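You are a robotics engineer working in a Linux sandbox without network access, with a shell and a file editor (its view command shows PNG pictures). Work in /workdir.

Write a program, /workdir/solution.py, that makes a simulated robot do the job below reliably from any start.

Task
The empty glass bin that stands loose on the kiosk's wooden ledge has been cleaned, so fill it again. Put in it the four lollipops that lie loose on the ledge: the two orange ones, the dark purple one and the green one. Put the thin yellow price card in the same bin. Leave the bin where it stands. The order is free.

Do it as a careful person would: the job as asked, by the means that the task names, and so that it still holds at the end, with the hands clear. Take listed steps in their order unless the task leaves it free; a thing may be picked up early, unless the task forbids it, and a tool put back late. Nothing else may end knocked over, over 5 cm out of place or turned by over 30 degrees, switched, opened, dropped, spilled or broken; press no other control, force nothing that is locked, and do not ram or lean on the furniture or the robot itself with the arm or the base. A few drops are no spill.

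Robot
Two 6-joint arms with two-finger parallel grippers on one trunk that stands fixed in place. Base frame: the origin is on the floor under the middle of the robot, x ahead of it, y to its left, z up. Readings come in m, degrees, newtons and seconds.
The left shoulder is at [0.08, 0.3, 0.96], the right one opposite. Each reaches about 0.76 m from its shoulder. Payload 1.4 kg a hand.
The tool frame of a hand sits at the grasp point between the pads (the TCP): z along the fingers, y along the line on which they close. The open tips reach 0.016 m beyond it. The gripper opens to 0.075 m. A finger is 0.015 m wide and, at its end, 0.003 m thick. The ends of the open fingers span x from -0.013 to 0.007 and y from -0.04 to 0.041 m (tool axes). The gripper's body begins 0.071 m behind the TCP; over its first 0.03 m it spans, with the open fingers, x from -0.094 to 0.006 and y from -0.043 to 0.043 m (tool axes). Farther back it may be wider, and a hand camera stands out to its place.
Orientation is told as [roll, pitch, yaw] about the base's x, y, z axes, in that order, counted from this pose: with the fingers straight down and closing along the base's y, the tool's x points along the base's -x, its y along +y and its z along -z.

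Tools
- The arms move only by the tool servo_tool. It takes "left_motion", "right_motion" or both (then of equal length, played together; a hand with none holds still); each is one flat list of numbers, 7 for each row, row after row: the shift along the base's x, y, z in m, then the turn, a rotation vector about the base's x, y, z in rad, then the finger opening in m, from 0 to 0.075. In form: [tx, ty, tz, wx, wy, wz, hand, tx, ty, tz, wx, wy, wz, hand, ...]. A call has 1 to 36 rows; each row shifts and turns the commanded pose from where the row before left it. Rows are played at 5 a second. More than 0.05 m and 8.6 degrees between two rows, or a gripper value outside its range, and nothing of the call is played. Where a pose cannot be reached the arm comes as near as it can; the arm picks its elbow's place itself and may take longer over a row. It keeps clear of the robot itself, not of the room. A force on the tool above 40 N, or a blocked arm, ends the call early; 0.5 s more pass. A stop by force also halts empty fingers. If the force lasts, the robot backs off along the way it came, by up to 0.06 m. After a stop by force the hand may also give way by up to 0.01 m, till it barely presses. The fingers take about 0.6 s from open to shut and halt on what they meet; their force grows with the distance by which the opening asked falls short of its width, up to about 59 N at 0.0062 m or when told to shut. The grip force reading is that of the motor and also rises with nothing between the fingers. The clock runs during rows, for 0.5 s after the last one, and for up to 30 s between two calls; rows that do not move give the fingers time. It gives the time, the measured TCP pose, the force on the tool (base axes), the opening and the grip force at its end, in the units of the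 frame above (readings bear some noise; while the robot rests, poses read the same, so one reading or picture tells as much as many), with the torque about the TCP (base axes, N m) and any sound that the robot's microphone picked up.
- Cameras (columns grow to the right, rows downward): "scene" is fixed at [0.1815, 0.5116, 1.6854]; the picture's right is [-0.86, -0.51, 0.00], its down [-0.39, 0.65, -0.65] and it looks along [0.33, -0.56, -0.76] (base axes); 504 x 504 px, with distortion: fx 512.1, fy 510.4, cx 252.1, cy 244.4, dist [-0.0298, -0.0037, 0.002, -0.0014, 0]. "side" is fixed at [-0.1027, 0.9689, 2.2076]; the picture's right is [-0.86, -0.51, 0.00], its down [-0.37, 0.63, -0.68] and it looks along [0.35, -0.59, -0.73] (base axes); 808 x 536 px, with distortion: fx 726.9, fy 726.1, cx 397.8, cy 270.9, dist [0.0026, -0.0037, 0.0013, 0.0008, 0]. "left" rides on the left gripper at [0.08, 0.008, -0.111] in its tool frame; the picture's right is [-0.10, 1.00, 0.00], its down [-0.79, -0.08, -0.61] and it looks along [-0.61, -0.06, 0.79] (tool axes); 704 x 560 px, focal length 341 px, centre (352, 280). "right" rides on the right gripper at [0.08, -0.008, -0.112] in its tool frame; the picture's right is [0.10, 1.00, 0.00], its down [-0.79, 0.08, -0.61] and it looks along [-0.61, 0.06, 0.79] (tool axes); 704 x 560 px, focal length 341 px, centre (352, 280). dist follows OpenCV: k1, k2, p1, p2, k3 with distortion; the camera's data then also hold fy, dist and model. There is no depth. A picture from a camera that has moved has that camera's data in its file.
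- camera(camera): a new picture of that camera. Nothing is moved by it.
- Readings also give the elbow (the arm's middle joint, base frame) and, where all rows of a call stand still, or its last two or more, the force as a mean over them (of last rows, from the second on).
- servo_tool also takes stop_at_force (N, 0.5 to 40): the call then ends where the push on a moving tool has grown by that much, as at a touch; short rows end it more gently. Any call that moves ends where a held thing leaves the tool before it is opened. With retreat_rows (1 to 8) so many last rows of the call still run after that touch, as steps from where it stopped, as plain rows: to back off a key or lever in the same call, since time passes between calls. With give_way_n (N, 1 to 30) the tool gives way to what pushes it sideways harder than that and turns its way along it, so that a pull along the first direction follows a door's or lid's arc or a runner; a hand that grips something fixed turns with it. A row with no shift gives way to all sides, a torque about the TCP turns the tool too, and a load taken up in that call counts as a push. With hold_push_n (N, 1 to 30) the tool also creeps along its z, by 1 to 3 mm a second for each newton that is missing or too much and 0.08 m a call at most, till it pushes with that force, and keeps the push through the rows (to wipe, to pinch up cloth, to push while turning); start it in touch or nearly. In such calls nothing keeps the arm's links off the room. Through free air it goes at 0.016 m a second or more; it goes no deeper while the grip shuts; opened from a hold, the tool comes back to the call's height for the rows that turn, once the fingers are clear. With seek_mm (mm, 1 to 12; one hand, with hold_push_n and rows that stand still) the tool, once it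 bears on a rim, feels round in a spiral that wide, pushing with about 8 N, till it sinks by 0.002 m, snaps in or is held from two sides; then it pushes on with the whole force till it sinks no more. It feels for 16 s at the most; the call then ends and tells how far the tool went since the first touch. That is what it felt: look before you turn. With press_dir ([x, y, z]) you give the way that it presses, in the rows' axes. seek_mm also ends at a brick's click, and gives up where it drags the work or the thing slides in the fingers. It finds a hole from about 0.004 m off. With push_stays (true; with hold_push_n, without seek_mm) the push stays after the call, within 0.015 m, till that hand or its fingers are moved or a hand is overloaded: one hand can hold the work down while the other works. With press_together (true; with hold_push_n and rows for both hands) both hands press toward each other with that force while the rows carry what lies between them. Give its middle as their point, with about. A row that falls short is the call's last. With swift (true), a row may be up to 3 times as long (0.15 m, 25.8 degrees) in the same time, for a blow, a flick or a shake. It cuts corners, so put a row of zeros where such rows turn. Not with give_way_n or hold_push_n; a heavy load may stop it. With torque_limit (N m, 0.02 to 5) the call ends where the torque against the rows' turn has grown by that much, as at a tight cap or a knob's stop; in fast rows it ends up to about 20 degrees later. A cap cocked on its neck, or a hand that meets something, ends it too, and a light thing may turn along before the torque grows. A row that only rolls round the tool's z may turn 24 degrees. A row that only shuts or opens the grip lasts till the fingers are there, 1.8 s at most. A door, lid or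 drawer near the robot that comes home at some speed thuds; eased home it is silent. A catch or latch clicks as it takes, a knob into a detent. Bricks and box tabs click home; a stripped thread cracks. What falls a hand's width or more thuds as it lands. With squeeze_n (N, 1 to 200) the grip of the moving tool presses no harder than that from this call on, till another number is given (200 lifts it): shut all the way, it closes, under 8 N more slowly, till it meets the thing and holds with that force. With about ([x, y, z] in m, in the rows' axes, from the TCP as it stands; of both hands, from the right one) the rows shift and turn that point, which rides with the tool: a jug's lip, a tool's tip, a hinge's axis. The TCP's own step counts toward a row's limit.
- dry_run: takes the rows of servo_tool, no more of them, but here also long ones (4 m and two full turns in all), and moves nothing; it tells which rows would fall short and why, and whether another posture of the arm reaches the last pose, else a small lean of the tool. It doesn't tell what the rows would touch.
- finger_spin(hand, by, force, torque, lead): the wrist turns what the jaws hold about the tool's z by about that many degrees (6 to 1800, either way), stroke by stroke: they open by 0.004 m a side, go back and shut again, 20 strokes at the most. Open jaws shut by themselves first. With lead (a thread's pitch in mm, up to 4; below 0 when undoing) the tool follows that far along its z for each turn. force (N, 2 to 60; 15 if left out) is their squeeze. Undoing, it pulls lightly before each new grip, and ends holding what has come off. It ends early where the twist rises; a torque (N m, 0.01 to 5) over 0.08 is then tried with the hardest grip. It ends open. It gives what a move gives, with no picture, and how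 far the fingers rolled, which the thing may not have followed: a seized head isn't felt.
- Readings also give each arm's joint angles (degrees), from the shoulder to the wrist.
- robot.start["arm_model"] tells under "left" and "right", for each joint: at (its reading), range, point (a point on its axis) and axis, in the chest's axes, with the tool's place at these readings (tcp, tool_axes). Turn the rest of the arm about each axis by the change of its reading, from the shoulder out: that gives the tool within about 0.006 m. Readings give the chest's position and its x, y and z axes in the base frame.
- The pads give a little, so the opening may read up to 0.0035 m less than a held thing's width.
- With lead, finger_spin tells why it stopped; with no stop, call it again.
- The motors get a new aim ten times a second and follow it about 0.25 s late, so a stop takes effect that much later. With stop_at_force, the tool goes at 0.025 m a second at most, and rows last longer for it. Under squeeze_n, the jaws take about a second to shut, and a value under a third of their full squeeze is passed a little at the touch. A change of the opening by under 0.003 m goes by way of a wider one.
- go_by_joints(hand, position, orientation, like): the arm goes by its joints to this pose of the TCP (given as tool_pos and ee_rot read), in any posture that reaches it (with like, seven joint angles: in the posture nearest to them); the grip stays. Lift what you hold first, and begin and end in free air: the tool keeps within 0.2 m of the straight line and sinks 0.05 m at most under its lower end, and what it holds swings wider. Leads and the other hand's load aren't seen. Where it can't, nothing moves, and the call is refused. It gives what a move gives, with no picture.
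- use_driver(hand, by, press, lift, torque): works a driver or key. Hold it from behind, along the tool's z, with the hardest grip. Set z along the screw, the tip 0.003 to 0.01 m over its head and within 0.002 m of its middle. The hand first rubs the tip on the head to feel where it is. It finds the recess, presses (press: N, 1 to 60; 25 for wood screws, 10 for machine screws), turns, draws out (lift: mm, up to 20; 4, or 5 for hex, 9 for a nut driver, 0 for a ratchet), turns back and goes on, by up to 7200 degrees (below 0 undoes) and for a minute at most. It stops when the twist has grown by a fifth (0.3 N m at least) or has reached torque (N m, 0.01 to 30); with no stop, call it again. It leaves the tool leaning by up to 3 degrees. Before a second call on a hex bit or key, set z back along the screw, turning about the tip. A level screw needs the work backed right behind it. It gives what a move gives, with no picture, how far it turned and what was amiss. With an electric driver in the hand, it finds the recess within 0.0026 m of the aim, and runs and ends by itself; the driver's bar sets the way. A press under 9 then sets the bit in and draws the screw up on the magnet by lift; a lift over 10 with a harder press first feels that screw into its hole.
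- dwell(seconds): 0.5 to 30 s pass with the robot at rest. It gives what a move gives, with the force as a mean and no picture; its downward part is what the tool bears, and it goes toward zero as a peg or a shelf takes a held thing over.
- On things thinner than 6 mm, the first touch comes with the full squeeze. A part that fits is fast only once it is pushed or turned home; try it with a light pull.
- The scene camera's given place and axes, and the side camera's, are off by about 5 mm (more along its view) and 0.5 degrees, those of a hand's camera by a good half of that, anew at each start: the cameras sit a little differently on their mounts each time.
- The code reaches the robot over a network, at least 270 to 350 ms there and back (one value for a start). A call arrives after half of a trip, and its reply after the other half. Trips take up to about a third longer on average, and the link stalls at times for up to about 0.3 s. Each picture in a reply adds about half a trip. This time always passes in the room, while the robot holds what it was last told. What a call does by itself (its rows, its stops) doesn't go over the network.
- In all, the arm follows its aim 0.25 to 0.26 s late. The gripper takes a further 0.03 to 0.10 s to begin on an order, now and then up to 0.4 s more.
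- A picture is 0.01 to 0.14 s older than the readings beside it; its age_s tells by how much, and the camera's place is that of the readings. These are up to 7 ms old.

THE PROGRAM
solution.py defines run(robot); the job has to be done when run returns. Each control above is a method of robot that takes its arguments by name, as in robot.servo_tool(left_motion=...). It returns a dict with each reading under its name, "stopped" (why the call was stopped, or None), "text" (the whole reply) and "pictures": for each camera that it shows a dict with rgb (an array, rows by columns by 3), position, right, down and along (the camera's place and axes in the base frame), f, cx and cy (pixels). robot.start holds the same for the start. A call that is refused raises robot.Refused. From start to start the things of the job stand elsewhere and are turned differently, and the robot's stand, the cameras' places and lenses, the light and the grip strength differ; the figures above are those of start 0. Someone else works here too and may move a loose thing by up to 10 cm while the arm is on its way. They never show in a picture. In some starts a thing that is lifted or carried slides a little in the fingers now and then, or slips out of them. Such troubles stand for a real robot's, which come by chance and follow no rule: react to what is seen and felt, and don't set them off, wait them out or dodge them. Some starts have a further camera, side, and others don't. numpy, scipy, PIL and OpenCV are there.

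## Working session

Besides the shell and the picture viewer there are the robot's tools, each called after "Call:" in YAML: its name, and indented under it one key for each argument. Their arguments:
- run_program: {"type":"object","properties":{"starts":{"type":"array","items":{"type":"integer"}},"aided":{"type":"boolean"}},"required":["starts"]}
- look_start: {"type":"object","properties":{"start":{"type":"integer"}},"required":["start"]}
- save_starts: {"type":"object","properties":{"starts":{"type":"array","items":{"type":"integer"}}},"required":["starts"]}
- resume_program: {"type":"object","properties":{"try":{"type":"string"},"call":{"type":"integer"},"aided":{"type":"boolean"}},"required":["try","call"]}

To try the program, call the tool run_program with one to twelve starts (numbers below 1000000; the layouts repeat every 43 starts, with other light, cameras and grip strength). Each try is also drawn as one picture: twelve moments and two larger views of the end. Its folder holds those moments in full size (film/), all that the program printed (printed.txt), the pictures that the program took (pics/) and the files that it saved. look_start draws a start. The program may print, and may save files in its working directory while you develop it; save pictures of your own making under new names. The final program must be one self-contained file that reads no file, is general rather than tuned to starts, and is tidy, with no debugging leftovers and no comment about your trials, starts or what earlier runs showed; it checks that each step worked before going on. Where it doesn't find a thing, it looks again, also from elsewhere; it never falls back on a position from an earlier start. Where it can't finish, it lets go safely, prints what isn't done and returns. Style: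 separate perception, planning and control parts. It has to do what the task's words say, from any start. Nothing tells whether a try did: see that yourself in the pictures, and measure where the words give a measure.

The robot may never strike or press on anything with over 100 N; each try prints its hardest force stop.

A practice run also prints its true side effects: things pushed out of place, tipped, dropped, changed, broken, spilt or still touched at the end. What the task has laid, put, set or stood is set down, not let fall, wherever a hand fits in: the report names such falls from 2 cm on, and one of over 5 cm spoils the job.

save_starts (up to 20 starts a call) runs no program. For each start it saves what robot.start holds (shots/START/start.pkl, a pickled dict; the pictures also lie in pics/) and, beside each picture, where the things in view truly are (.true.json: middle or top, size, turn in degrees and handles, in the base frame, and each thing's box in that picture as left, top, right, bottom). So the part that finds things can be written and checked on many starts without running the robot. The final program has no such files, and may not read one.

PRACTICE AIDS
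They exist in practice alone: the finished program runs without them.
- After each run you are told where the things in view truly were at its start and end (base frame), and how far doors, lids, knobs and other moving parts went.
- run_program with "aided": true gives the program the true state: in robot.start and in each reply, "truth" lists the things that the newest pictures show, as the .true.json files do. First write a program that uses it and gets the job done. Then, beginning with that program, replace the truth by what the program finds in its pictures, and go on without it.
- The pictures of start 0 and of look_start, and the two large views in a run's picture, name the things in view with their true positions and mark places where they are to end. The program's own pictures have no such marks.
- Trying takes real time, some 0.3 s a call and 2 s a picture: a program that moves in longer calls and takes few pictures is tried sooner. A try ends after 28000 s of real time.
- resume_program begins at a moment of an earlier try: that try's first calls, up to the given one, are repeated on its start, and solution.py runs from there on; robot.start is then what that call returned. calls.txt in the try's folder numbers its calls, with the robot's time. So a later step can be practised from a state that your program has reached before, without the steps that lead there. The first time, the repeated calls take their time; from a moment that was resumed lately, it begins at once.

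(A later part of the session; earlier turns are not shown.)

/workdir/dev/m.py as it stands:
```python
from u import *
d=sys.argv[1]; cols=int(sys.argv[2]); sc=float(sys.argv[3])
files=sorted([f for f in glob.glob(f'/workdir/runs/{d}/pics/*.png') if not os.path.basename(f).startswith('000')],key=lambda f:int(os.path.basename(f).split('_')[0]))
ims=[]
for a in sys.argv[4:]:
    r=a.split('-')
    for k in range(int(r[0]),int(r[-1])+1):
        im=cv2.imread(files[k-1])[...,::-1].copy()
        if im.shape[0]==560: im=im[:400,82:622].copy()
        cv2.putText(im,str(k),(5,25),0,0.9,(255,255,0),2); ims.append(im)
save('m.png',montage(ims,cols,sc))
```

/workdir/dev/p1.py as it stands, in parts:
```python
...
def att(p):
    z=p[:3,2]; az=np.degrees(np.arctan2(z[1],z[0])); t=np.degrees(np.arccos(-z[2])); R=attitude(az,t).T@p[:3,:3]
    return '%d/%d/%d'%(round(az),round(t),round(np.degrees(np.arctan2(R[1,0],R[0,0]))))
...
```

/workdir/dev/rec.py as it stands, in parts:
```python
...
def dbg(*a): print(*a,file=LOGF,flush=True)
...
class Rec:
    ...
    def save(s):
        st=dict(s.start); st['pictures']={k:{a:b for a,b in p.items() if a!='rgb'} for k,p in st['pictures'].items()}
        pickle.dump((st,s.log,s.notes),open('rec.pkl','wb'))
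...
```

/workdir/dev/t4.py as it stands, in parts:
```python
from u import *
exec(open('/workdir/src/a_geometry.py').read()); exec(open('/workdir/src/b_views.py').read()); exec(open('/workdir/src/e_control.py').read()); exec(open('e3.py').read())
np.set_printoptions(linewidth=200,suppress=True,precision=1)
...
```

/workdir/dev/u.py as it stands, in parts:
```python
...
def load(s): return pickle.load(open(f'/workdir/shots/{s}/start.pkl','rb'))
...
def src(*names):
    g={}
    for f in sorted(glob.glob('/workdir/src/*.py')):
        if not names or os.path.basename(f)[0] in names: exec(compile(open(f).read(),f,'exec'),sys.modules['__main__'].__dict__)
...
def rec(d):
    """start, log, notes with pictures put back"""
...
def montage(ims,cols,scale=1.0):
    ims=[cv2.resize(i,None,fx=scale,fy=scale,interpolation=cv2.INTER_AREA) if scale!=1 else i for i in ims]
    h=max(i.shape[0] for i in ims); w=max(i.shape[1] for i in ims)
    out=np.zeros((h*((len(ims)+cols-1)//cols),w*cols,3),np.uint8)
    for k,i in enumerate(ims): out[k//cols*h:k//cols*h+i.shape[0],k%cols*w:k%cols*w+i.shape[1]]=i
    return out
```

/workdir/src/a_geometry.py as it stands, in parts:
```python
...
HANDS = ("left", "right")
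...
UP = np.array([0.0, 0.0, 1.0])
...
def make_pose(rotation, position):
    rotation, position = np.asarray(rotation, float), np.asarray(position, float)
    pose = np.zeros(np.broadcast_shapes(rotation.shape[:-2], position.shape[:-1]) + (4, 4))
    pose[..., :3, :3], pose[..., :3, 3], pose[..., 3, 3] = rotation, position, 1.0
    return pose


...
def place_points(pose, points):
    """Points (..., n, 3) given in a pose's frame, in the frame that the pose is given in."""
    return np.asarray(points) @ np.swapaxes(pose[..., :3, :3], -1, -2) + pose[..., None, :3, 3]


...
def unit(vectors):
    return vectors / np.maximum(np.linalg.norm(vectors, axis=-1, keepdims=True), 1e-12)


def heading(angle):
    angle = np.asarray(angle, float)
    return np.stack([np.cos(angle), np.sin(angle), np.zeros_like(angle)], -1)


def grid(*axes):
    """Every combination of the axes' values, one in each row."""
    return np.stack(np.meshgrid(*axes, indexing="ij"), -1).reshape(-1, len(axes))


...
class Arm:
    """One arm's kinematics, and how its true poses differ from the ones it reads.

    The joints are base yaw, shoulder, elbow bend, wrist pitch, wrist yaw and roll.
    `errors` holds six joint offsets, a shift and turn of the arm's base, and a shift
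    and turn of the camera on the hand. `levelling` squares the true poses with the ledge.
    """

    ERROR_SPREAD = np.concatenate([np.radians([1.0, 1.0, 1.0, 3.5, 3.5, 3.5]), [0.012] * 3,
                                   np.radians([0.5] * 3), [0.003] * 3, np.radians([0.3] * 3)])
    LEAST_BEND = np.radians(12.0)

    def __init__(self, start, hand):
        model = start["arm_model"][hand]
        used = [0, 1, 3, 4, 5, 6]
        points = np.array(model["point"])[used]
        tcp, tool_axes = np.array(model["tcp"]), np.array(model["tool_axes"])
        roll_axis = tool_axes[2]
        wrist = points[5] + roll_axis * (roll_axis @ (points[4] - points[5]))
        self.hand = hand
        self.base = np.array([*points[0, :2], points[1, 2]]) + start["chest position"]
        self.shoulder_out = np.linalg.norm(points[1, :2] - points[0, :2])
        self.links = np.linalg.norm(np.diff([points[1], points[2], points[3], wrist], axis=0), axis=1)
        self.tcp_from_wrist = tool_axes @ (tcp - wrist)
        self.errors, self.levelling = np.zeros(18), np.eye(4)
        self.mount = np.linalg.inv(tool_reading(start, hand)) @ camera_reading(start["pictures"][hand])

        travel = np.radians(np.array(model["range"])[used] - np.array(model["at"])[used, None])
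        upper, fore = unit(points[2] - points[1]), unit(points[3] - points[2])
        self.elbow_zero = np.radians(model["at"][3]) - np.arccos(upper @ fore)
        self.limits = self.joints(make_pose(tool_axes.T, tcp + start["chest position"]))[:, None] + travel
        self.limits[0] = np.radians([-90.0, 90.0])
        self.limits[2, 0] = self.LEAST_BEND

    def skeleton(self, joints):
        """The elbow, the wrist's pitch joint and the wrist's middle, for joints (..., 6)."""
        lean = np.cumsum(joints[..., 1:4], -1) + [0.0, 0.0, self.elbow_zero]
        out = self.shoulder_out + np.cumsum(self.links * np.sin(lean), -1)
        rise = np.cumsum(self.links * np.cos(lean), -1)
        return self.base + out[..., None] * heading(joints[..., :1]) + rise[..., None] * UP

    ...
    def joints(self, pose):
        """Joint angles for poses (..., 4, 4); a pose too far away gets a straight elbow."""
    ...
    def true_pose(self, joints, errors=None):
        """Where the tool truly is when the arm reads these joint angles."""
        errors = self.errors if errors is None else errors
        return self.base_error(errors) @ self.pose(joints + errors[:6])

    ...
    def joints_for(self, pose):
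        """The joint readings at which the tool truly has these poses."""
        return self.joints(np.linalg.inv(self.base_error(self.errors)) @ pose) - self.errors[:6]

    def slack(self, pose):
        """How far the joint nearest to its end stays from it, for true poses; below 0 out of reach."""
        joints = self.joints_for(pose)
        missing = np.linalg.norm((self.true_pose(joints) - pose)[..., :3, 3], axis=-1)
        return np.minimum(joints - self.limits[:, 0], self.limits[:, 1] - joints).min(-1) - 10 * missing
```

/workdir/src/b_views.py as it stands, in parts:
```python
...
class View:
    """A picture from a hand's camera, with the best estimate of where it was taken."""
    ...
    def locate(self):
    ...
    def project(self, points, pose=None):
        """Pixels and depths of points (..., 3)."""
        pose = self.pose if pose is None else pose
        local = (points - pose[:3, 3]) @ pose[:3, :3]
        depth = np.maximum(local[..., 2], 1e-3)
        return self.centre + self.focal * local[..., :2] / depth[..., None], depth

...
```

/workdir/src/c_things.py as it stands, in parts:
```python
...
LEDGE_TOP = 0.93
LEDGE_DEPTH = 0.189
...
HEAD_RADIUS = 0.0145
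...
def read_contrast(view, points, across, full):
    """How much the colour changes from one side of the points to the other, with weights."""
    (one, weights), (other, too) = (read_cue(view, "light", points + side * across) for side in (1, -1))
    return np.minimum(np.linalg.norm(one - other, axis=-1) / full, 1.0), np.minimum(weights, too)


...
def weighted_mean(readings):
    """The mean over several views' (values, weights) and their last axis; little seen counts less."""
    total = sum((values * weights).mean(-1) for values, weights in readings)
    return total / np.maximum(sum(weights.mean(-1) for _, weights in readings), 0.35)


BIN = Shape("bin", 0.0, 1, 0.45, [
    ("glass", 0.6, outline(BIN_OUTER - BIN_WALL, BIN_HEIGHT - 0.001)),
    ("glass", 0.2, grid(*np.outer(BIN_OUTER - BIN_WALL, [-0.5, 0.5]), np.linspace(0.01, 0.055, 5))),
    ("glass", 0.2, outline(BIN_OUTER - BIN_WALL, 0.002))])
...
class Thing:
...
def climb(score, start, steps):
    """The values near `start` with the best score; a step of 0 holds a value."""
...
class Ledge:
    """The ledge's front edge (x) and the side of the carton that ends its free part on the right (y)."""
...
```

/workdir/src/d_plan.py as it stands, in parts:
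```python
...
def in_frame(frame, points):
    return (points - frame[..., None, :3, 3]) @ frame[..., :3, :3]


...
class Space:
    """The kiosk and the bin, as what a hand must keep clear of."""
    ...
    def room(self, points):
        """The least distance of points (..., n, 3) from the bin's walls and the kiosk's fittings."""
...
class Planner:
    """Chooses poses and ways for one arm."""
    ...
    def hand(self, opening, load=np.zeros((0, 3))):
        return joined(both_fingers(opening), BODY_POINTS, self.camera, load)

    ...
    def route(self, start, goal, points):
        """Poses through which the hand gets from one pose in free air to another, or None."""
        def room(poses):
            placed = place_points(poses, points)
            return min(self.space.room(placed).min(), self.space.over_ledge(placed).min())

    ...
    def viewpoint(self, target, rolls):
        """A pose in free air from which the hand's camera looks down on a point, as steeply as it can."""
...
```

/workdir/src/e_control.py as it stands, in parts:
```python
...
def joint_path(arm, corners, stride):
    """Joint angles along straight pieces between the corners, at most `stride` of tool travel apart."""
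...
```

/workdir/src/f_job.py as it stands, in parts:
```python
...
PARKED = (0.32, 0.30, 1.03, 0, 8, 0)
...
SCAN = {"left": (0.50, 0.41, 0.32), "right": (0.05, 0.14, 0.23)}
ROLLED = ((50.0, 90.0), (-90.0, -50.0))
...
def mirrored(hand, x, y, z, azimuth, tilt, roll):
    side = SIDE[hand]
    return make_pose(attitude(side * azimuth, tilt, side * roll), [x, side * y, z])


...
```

```bash
cd /workdir; python - <<'E'
p='src/a_geometry.py'; s=open(p).read()
a=s.index("        travel = np.radians(np.array(model"); b=s.index("        self.limits[0] =")
s=s[:a]+'''        upper, fore = unit(points[2] - points[1]), unit(points[3] - points[2])
        self.elbow_zero = np.radians(model["at"][3]) - np.arccos(upper @ fore)
        self.zeros = (self.joints(make_pose(tool_axes.T, tcp + start["chest position"]))
                      - np.radians(model["at"])[self.MOVING])
        self.limits = self.zeros[:, None] + np.radians(model["range"])[self.MOVING]
'''+s[b:]
s=s.replace('''        used = [0, 1, 3, 4, 5, 6]
        points = np.array(model["point"])[used]''','''        points = np.array(model["point"])[self.MOVING]''')
s=s.replace('''    LEAST_BEND = np.radians(12.0)
''','''    MOVING = [0, 1, 3, 4, 5, 6]
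    LEAST_BEND = np.radians(12.0)
''')
s=s.replace('''    def skeleton(self''','''    def read(self, reply):
        return self.zeros + np.radians(reply[f"{self.hand}_joint angles"])[self.MOVING]

    def skeleton(self''')
open(p,'w').write(s)
E
cat > dev/st8.py <<'E'
from u import *
import time,re
src()
np.set_printoptions(linewidth=200,suppress=True,precision=3)
exec(open('p1.py').read().split('def att')[1].split("if __name__")[0].join(['def att','']))
def things(T):
    out={'lol':[]}
    for t in T:
        n=t['name']
        if n=='price card': out['card']=t
        elif 'glass bin' in n and 'top' in t and abs(t['top'][1])<0.25 and t['top'][2]<0.95: out['bin']=t
        elif 'lollipop' in n and abs(t['centre'][1])<0.33 and t['centre'][2]<1.0: out['lol'].append(t)
    return out
def head(t): return np.array([*(np.array(t['centre'])-0.0352*heading(np.radians(t['yaw'])))[:2],t['centre'][2]+0.0055,np.radians(t['yaw'])])
def state(d,pics=True):
    st,log,notes=rec(d) if pics else pickle.load(open(f'/workdir/runs/{d}/rec.pkl','rb'))
    cal=[n for n in notes if n[0]=='cal'][-1]; arms={h:Arm(st,h) for h in HANDS}
    for h,a in arms.items(): a.errors,a.levelling=cal[1][h]
    b=[l for l in open(f'/workdir/runs/{d}/dbg.txt') if 'find bin' in l][-1]
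    b=np.array([float(x) for x in re.search(r'find bin \[(.*?)\]',b).group(1).split()]); b[2]=0.93
    V=[]; last=st
    if pics:
      for i,(n,kw,r) in enumerate(log):
        for c,p in r['pictures'].items():
            if c in HANDS:
                v=View(p,arms[c],last[c+'_opening']); v.call=i+1; v.truth=things(r.get('truth',[])); V.append(v)
                if len(V)<=len(cal[3]): v.wobble=cal[3][len(V)-1]; v.locate()
        if n!='camera': last=r
    return st,log,notes,arms,Space(Ledge(*cal[2]),Thing(BIN,b,1)),V
E
cat > dev/r1.py <<'E'
exec(open('st8.py').read())
for s in (2,12,22,10,4):
    st,log,notes,arms,sp,V=state(f'008_start{s}',False); last=[r for n,kw,r in log if n=='servo_tool'][-1]
    print(s,sp.ledge,[ (h,att(a.true_pose(a.read(last))),a.true_pose(a.read(last))[:3,3],np.degrees(a.read(last)).round(0)) for h,a in arms.items()][:1])
    h='left'; P=Planner(arms[h],sp); a=arms[h]; cur=a.true_pose(a.read(last))
    for h in HANDS:
      P=Planner(arms[h],sp); a=arms[h]; cur=mirrored(h,*PARKED); G=[]
      for rolls, order in zip(ROLLED, (1, -1)):
        for along in SCAN[h][::order]: G.append(P.viewpoint(np.array([sp.ledge.front + LEDGE_DEPTH / 2, sp.ledge.right_end + along, LEDGE_TOP]), rolls))
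      for g in G+[cur]:
        r=P.route(cur,g,P.hand(0.075))
        if r is None:
            path=a.true_pose(joint_path(a,a.joints_for(np.array([cur,g])),0.012)); pl=place_points(path,P.hand(0.075))
            print('  ',h,att(cur),cur[:3,3],'->',att(g),g[:3,3],(sp.room(pl)*1e3).round(0)[::3],np.degrees(a.slack(path)).round(0)[::6])
        cur=g
print(np.degrees(arms['left'].limits))
E
cd dev; python r1.py
```

```text
2 Ledge(front=np.float64(0.43375), right_end=np.float64(-0.24600000000000014)) [('left', '-24/8/-26', array([0.32 , 0.283, 1.035]), array([-1.,  3., 74., 79.,  2., -1.]))]
   right 0/8/0 [ 0.32 -0.3   1.03] -> -20/18/72 [ 0.5   -0.218  1.046] [60. 44. 30. 18.  9.  4.  7. 12.] [12. 12. 13. 13.]
12 Ledge(front=np.float64(0.5572500000000001), right_end=np.float64(-0.2100000000000001)) [('left', '-4/8/3', array([0.322, 0.294, 1.035]), array([-1.,  2., 75., 84., -0.,  3.]))]
   right 0/8/0 [ 0.32 -0.3   1.03] -> -11/29/83 [ 0.591 -0.179  1.053] [158. 122. 103.  81.  54.  30.  22.  12.  13.] [ 6.  8.  9. 11. 12.]
22 Ledge(front=np.float64(0.5497500000000002), right_end=np.float64(-0.2080000000000001)) [('left', '33/10/34', array([0.324, 0.298, 1.036]), array([-2.,  3., 75., 82., -4., -1.]))]
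   right 0/8/0 [ 0.32 -0.3   1.03] -> -12/28/84 [ 0.587 -0.176  1.053] [151. 113.  98.  70.  43.  24.  12.  12.  14.] [10. 11. 12. 13. 14.]
10 Ledge(front=np.float64(0.4898750000000001), right_end=np.float64(-0.2500000000000001)) [('left', '25/8/34', array([0.32 , 0.301, 1.037]), array([-2.,  1., 75., 80., -3.,  3.]))]
   right 30/20/-90 [ 0.524 -0.196  1.048] -> 0/8/0 [ 0.32 -0.3   1.03] [ 16.  -0.  30.  33.  30.  34.  45.  44.  66.  85. 100.] [12. 11. 10. 10.  9.  9.]
4 Ledge(front=np.float64(0.43937500000000007), right_end=np.float64(-0.29400000000000015)) [('left', '-19/8/-21', array([0.323, 0.295, 1.024]), array([ 0.,  2., 77., 78.,  2., -1.]))]
[[ -90.      90.   ]
 [ -88.001  117.999]
 [  12.     161.238]
 [ -87.984   88.016]
 [ -87.158   88.842]
 [-117.556  118.444]]
```

```bash
cd /workdir; grep -h "find lollipop" runs/008_start{1,4,5,6,8,9,28,37}/dbg.txt | sed 's/\[[^]c]*\]//g' | tr '\n' ' '; echo; grep -A3 "PLAN right" runs/008_start6/dbg.txt;  grep -A6 "PLAN right" runs/008_start8/dbg.txt; grep -h "refine lollipop" runs/008_start{1,4,5,6,8,9,28,37}/dbg.txt | awk '{$1="";$2="";$3="";$4="";$5="";$6="";print}' | paste - - | head -40; cd dev; python m.py 008_start8 3 0.8 44-46; cp ../v/m.png ../v/m1.png;  python m.py 008_start6 3 0.8 29 26 27;  python -c "
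import cv2,numpy as np
cv2.imwrite('../v/m.png',np.vstack([cv2.imread('../v/m1.png'),cv2.imread('../v/m.png')]))"
```

```text
[c62 p28] find lollipop  0.93;  0.92;  0.76;  0.46; [c85 p33] find lollipop  0.88; [c109 p38] find lollipop  0.84;  0.82; [c132 p43] find lollipop  0.89;  0.86;  0.83; [c180 p61] find lollipop  0.80;  0.78;  0.72; [c62 p28] find lollipop  0.94;  0.94;  0.85;  0.80; [c84 p33] find lollipop  0.94; [c106 p38] find lollipop  0.90;  0.89; [c128 p43] find lollipop  0.89;  0.88;  0.79; [c188 p63] find lollipop  0.90;  0.89;  0.81; [c62 p28] find lollipop  0.87;  0.84;  0.73;  0.72; [c85 p33] find lollipop  0.78;  0.44; [c104 p38] find lollipop  0.75;  0.65; [c126 p43] find lollipop  0.87;  0.78;  0.67; [c150 p48] find lollipop  0.76;  0.60; [c199 p66] find lollipop  0.82;  0.75;  0.60;  0.57; [c62 p28] find lollipop  0.87;  0.80;  0.77;  0.66; [c91 p34] find lollipop  0.78; [c115 p39] find lollipop  0.63; [c136 p44] find lollipop  0.84;  0.78;  0.66; [c182 p62] find lollipop  0.84;  0.79;  0.53; [c62 p28] find lollipop  0.77;  0.75;  0.74;  0.69; [c85 p33] find lollipop  0.56; [c105 p38] find lollipop  0.81;  0.59; [c127 p43] find lollipop  0.82;  0.75;  0.64; [c151 p48] find lollipop  0.82;  0.75;  0.72; [c199 p66] find lollipop  0.80;  0.73;  0.70; [c62 p28] find lollipop  0.93;  0.89;  0.74;  0.70; [c85 p33] find lollipop  0.83; [c109 p38] find lollipop  0.88;  0.86; [c133 p43] find lollipop  0.91;  0.89; [c157 p48] find lollipop  0.87;  0.86;  0.85;  0.45; [c207 p66] find lollipop  0.82;  0.79;  0.77;  0.51;  0.46; [c62 p28] find lollipop  0.84;  0.82;  0.75;  0.66; [c83 p33] find lollipop  0.76; [c105 p38] find lollipop  0.82;  0.80; [c129 p43] find lollipop  0.80;  0.80;  0.73; [c153 p48] find lollipop  0.77;  0.74;  0.71;  0.42; [c202 p66] find lollipop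  0.70;  0.52; [c62 p28] find lollipop  0.88;  0.85;  0.79;  0.79; [c85 p33] find lollipop  0.85; [c108 p38] find lollipop  0.82;  0.64; [c132 p43] find lollipop  0.63;  0.60;  0.47; [c154 p48] find lollipop  0.78;  0.54; [c203 p66] find lollipop  0.60;  0.58;  0.57;  0.54; 
[c62 p28] PLAN right [ 0.523 -0.08   0.945  6.009] -9/65/8 1.8 12/54/5 9.0 [0.603 0.034 0.975]
[c64 p28] settle [-1.5  0.5 -2.1] [-0.1  0.2 -0.1] F [-1.6, -2.1, -0.3]
[c65 p29] refine lollipop 1 d [-0.4  3.   0.   6.8] 0.01
[c69 p29] PLAN left [0.536 0.161 0.945 5.753] -19/46/1 2.9 -9/44/-6 5.8 [0.601 0.022 0.97 ]
[c128 p43] PLAN right [ 0.669 -0.153  0.945  4.974] 11/58/6 6.1 56/60/9 12.9 [0.612 0.03  0.987]
[c130 p43] settle [1.8 0.8 2.7] [ 0.1 -0.4 -0.1] F [0.9, -0.8, 0.6]
[c131 p44] refine lollipop 1 d [-0.7  1.5  0.   0. ] 0.81
[c135 p44] settle [ 1.5 -0.2  1.1] [ 0.  -0.3  0.1] F [1.0, 0.5, 2.2]
[c136 p45] refine lollipop 1 d [ 3.4  1.5  0.  14.3] 0.81
[c137 p45] grip right 0.0 -> 0.0001 0.1
[c140 p45] settle [0.2 0.1 0.1] [-0.3 -0.3 -0. ] F [-7.8, -3.1, -3.2]
      [-2.3 -0.4 0. 1.1] 0.96	      [-0.4 3.4 0. 1.8] 0.58
      [0.4 1.5 0. 1.1] 0.93	      [2.6 3. 0. 1.1] 0.77
      [ 2.2 3.4 0. -0.7] 0.82	      [ 6. 4.5 0. -2.5] 0.80
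      [-1.5 -0.8 0. 0.7] 0.99	      [ 0. 0.4 0. -1.1] 0.91
      [-1.1 0. 0. -2.1] 0.98	      [-1.9 1.9 0. -5. ] 0.36
      [ 4.1 -3. 0. 0.4] 0.93	      [ 2.3 -6.4 0. -0.7] 0.66
      [-0.4 -2.6 0. -0.7] 0.81	      [ 2.2 1.5 0. -3.9] 0.86
      [0. 0. 0. 0.] 0.92	      [ 3. 0. 0. -1.4] 0.72
      [ 4.9 3.4 0. -1.8] 0.86	      [ 4.9 3.4 0. -2.1] 0.14
      [ 0.4 -0.8 0. -1.1] 0.89	      [ 8.6 -0.8 0. 2.5] 0.77
      [ 0.4 -1.9 0. -0.4] 0.74	      [-3.4 -1.9 0. -3.2] 0.33
      [-0.4 3. 0. 6.8] 0.01	      [ 1.1 -3.4 0. -0.7] 0.70
      [-1.9 -0.8 0. -7.9] 0.08	      [5.6 0.8 0. 2.1] 0.75
      [ 8.2 1.5 0. -2.9] 0.72	      [ 4.9 -2.6 0. 3.2] 0.81
      [3.7 3. 0. 2.1] 0.57	      [-1.5 -0.8 0. -1.8] 0.94
      [-0.4 -1.5 0. -6.1] 0.04	      [ 0. 3. 0. -3.6] 0.33
      [-0.8 3. 0. 7.2] 0.42	      [-1.5 -4.5 0. 1.8] 0.49
      [1.1 0.8 0. 0. ] 0.00	      [-0.7 1.5 0. 0. ] 0.81
      [ 3.4 1.5 0. 14.3] 0.81	      [ 1.1 -2.6 0. -0.4] 0.82
      [14.2 -7.5 0. 1.1] 0.63	      [8.6 0.4 0. 1.8] 0.82
      [12.8 2.6 0. 7.9] 0.54	      [ 3.4 -2.6 0. 1.4] 0.90
      [6. 2.3 0. 6.1] 0.37	      [ 1.5 6.8 0. -2.1] 0.47
      [-0.8 3. 0. 0.7] 0.29	      [ 7.5 -5.3 0. -3.2] 0.36
      [ 5.2 -6.8 0. -1.1] 0.54	      [7.1 0. 0. 3.2] 0.57
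      [10.1 0.8 0. 1.1] 0.00	      [-1.5 0. 0. -4.7] 0.66
      [ 15. 13.5 0. -38. ] 0.24	      [ 1.9 -0.8 0. 0.7] 0.55
      [ 7.5 10.5 0. -9. ] 0.00	      [-0.4 -1.9 0. -0. ] 0.87
      [ 1.5 1.5 0. -1.4] 0.60	      [-0.4 -1.5 0. -1.4] 0.93
      [ 0.4 2.3 0. -2.1] 0.69	      [3. 0. 0. 2.5] 0.75
      [4.5 0.4 0. 3.2] 0.80	      [-0.8 -1.9 0. 0.7] 0.83
      [ 5.6 -1.5 0. 1.1] 0.60	
```

View /workdir/v/m.png

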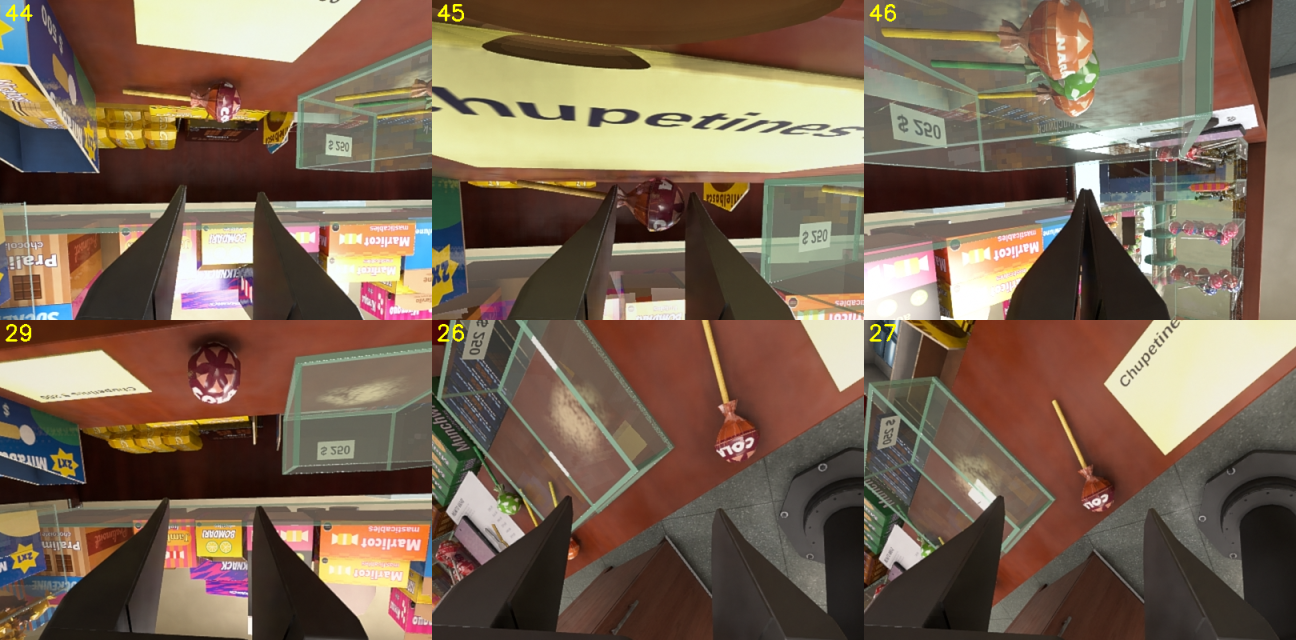

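```bash
cd /workdir/dev; cat > h1.py <<'E'
exec(open('st8.py').read())
RING=heading(np.arange(36)*np.pi/18)[:,:2]
def rim(view,mid,R=HEAD_RADIUS,d=0.001):
    mid=mid[...,None,:]; across=unit(np.cross(mid-view.position,UP)); ring=RING@np.concatenate([across,unit(np.cross(across,mid-view.position))],-2)
    return read_contrast(view,mid+R*ring,d*ring,0.6)
ims=[]
for s in (1,4,5,6,8,9,28,37):
    d=f'008_start{s}'; st,log,notes,arms,sp,V=state(d); txt=open(f'/workdir/runs/{d}/dbg.txt').read().split('\n')
    for i,l in enumerate(txt):
        if 'PLAN' in l:
            p=np.array([float(x) for x in re.search(r'(left|right) \[(.*?)\]',l).group(2).split()]); p[2]=0.9445; k=int(re.search(r' p(\d+)',l).group(1)); out=''
            for v in V[k:k+2]:
                if np.linalg.norm(v.tool[:3,3]-p[:3])>0.15: continue
                g=p[:3]+grid(*[np.arange(-0.009,0.0091,0.0015)]*3); sc=weighted_mean([rim(v,g)]); b=climb(lambda q:weighted_mean([rim(v,q)]),g[sc.argmax()],[0.001]*3)
                e=(b-p[:3])*1e3; los=unit(p[:3]-v.position)
                out+=' | %s range %.1f sc %.2f tool %s'%(e.round(1),e@los,weighted_mean([rim(v,b)]),(in_frame(v.tool,b[None])[0]*1e3).round(0))
                im=v.rgb.copy(); 
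                for q,c in ((p[:3],(0,255,255)),(b,(0,255,0))):
                    across=unit(np.cross(q-v.position,UP)); r=RING@np.array([across,unit(np.cross(across,q-v.position))])
                    for px in v.project(q+HEAD_RADIUS*r)[0]: cv2.circle(im,tuple(np.rint(px).astype(int)),0,c,1)
                c=v.project(p[:3])[0].astype(int); im=cv2.copyMakeBorder(im,80,80,80,80,0); ims.append(im[c[1]+15:c[1]+145,c[0]+15:c[0]+145])
            print(s,out)
save('m.png',montage(ims,10,1.15))
E
python h1.py
```

```text
1  | [-4.3  0.7  2.4] range -4.8 sc 0.94 tool [25.  0. 82.] | [ 0.1  3.  -0.1] range -0.9 sc 0.93 tool [-2.  3.  6.]
1  | [-0.6  2.8  2. ] range -2.8 sc 0.99 tool [41.  1. 74.] | [0.1 2.9 1.5] range -1.9 sc 0.91 tool [-6.  4.  5.]
1  | [-2.8  1.8  1.5] range -2.1 sc 0.80 tool [-10.  -1. 104.] | [ 7.7 -7.3  8.9] range -0.5 sc 0.87 tool [ -6. -11.   5.]
4  | [-2.8  1.   1.8] range -2.9 sc 0.98 tool [ 2. -4. 84.] | [ 1.9 -5.4 -6.2] range 8.1 sc 0.95 tool [-4. -1. 14.]
4  | [-1.5  0.  -1.4] range -0.2 sc 0.96 tool [39. -2. 74.] | [ 5.1 -0.3 -3. ] range 5.5 sc 0.93 tool [-4.  2. 11.]
4  | [ 3.4 -2.8 -0.9] range 4.0 sc 0.91 tool [  6.  -1. 105.] | [ 8.5 -7.5 -1.5] range 10.6 sc 0.91 tool [-9. -3. 15.]
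4  | [ 0.  -3.1  0.1] range -1.4 sc 0.95 tool [47. 14. 71.] | [2.6 1.5 0. ] range 3.0 sc 0.93 tool [-2.  0.  9.]
5  | [-0.6  0.   1. ] range -1.1 sc 0.96 tool [28. -1. 77.] | [ 6.5 -1.3 -2.9] range 7.1 sc 0.95 tool [-6.  1. 11.]
5  | [-0.8  3.6  2. ] range -1.8 sc 0.95 tool [16.  2. 94.] | [-1.4  5.3  1.5] range -2.0 sc 0.98 tool [1. 6. 4.]
5  | [ 9.  0. -6.] range 10.6 sc 0.76 tool [-27.   4. 119.] | [6.  9.  8.5] range 3.5 sc 0.85 tool [-9.  9.  4.]
5  | [ 0.1 -2.1  1.2] range -0.4 sc 1.00 tool [47. -7. 63.] | [-3.5 -0.9  1. ] range -3.5 sc 0.97 tool [-1. -0.  3.]
6  | [-5.   3.1  0.5] range -5.3 sc 0.95 tool [57. -5. 64.]
6  | [ 6.9 -6.1 -3.4] range 9.2 sc 0.86 tool [ -9.  -2. 129.] | [ 9.  -3.8 -3. ] range 10.1 sc 0.90 tool [-5.  1. 15.]
6  | [1.  1.5 3.6] range -2.0 sc 0.93 tool [45.  1. 63.] | [3.6 1.  0.4] range 2.8 sc 0.93 tool [-7.  3.  7.]
6  | [ 1.9 -1.5 -0.4] range 1.9 sc 0.96 tool [37. -3. 80.] | [ 2.1  1.  -0.4] range 2.0 sc 0.99 tool [-1.  2.  8.]
8  | [-6.1  1.1  2.2] range -6.4 sc 0.96 tool [43. -1. 69.] | [-4.1  1.3  1.2] range -4.5 sc 0.93 tool [-1.  1.  1.]
8  | [-6.1  4.8  1.6] range -7.6 sc 0.95 tool [66. -0. 41.] | [ 6.1 -0.4  1.2] range 5.9 sc 0.88 tool [-4.  3. 10.]
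8  | [-6.  -4.6  1. ] range -7.4 sc 0.96 tool [65. -8. 55.] | [-6.2  2.3  9. ] range -3.0 sc 0.31 tool [-7.  6. -0.]
8  | [-6.9  1.3  3. ] range -7.1 sc 0.82 tool [ 22.  -1. 118.] | [-5.9  8.8  4.4] range -3.8 sc 0.88 tool [1. 9. 2.]
9  | [ 6.1 -6.  -4.6] range 9.3 sc 0.87 tool [  8.  -2. 102.] | [ 6.9 -1.9 -1. ] range 7.1 sc 0.93 tool [-9.  0. 12.]
9  | [7.1 1.1 0.5] range 5.3 sc 0.96 tool [28.  5. 80.] | [10.4  3.  -2.1] range 10.3 sc 0.90 tool [-8.  3. 15.]
9  | [-0.5 -2.8  2. ] range -1.5 sc 1.00 tool [53.  2. 62.] | [1.2 0.8 0.4] range 1.1 sc 0.99 tool [-4.  2.  6.]
9  | [ 6.4 11.4 -5.2] range 13.6 sc 0.86 tool [59. 20. 65.] | [-0.2  5.   1.5] range 3.4 sc 0.94 tool [-3.  1. 10.]
28  | [-5.6  0.6  1.5] range -5.6 sc 0.91 tool [ 39.   4. 102.] | [ 2.  -3.5  0. ] range 3.2 sc 0.89 tool [-2. -2.  9.]
28  | [1.6 1.1 1.5] range 0.8 sc 0.94 tool [52.  6. 76.] | [ 9.9 -0.5  0.7] range 9.6 sc 0.78 tool [-6.  3. 14.]
28  | [-0.5  0.   0. ] range -0.5 sc 0.93 tool [ 40. -11. 126.] | [-8.3  8.3 -5.4] range -7.3 sc 0.59 tool [13.  7.  5.]
28  | [-6.  -1.5  4.6] range -7.1 sc 0.99 tool [66. -2. 44.] | [-6.   8.9 -1.5] range -7.0 sc 0.43 tool [-0.  8.  2.]
37  | [ 9.4 -5.9 -8.4] range 13.6 sc 0.89 tool [ -9.  -3. 116.] | [-5.4 -2.   6. ] range -5.9 sc 0.92 tool [ 0. -4. -1.]
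37  | [ 1.5 -1.5 -1.5] range 1.9 sc 0.94 tool [ -0.  -2. 101.] | [-5.3  0.   1.4] range -5.4 sc 0.95 tool [3. 1. 2.]
37  | [ 10.4   6.6 -10.6] range 15.9 sc 0.84 tool [-29. -12. 109.] | [ 9.2  8.  -8. ] range 14.2 sc 0.91 tool [-8. -0. 19.]
37  | [ 0.7 -1.4  0.3] range 0.7 sc 0.99 tool [ 4. -2. 94.] | [2.1 0.  0. ] range 1.9 sc 0.97 tool [-4.  1.  5.]
```

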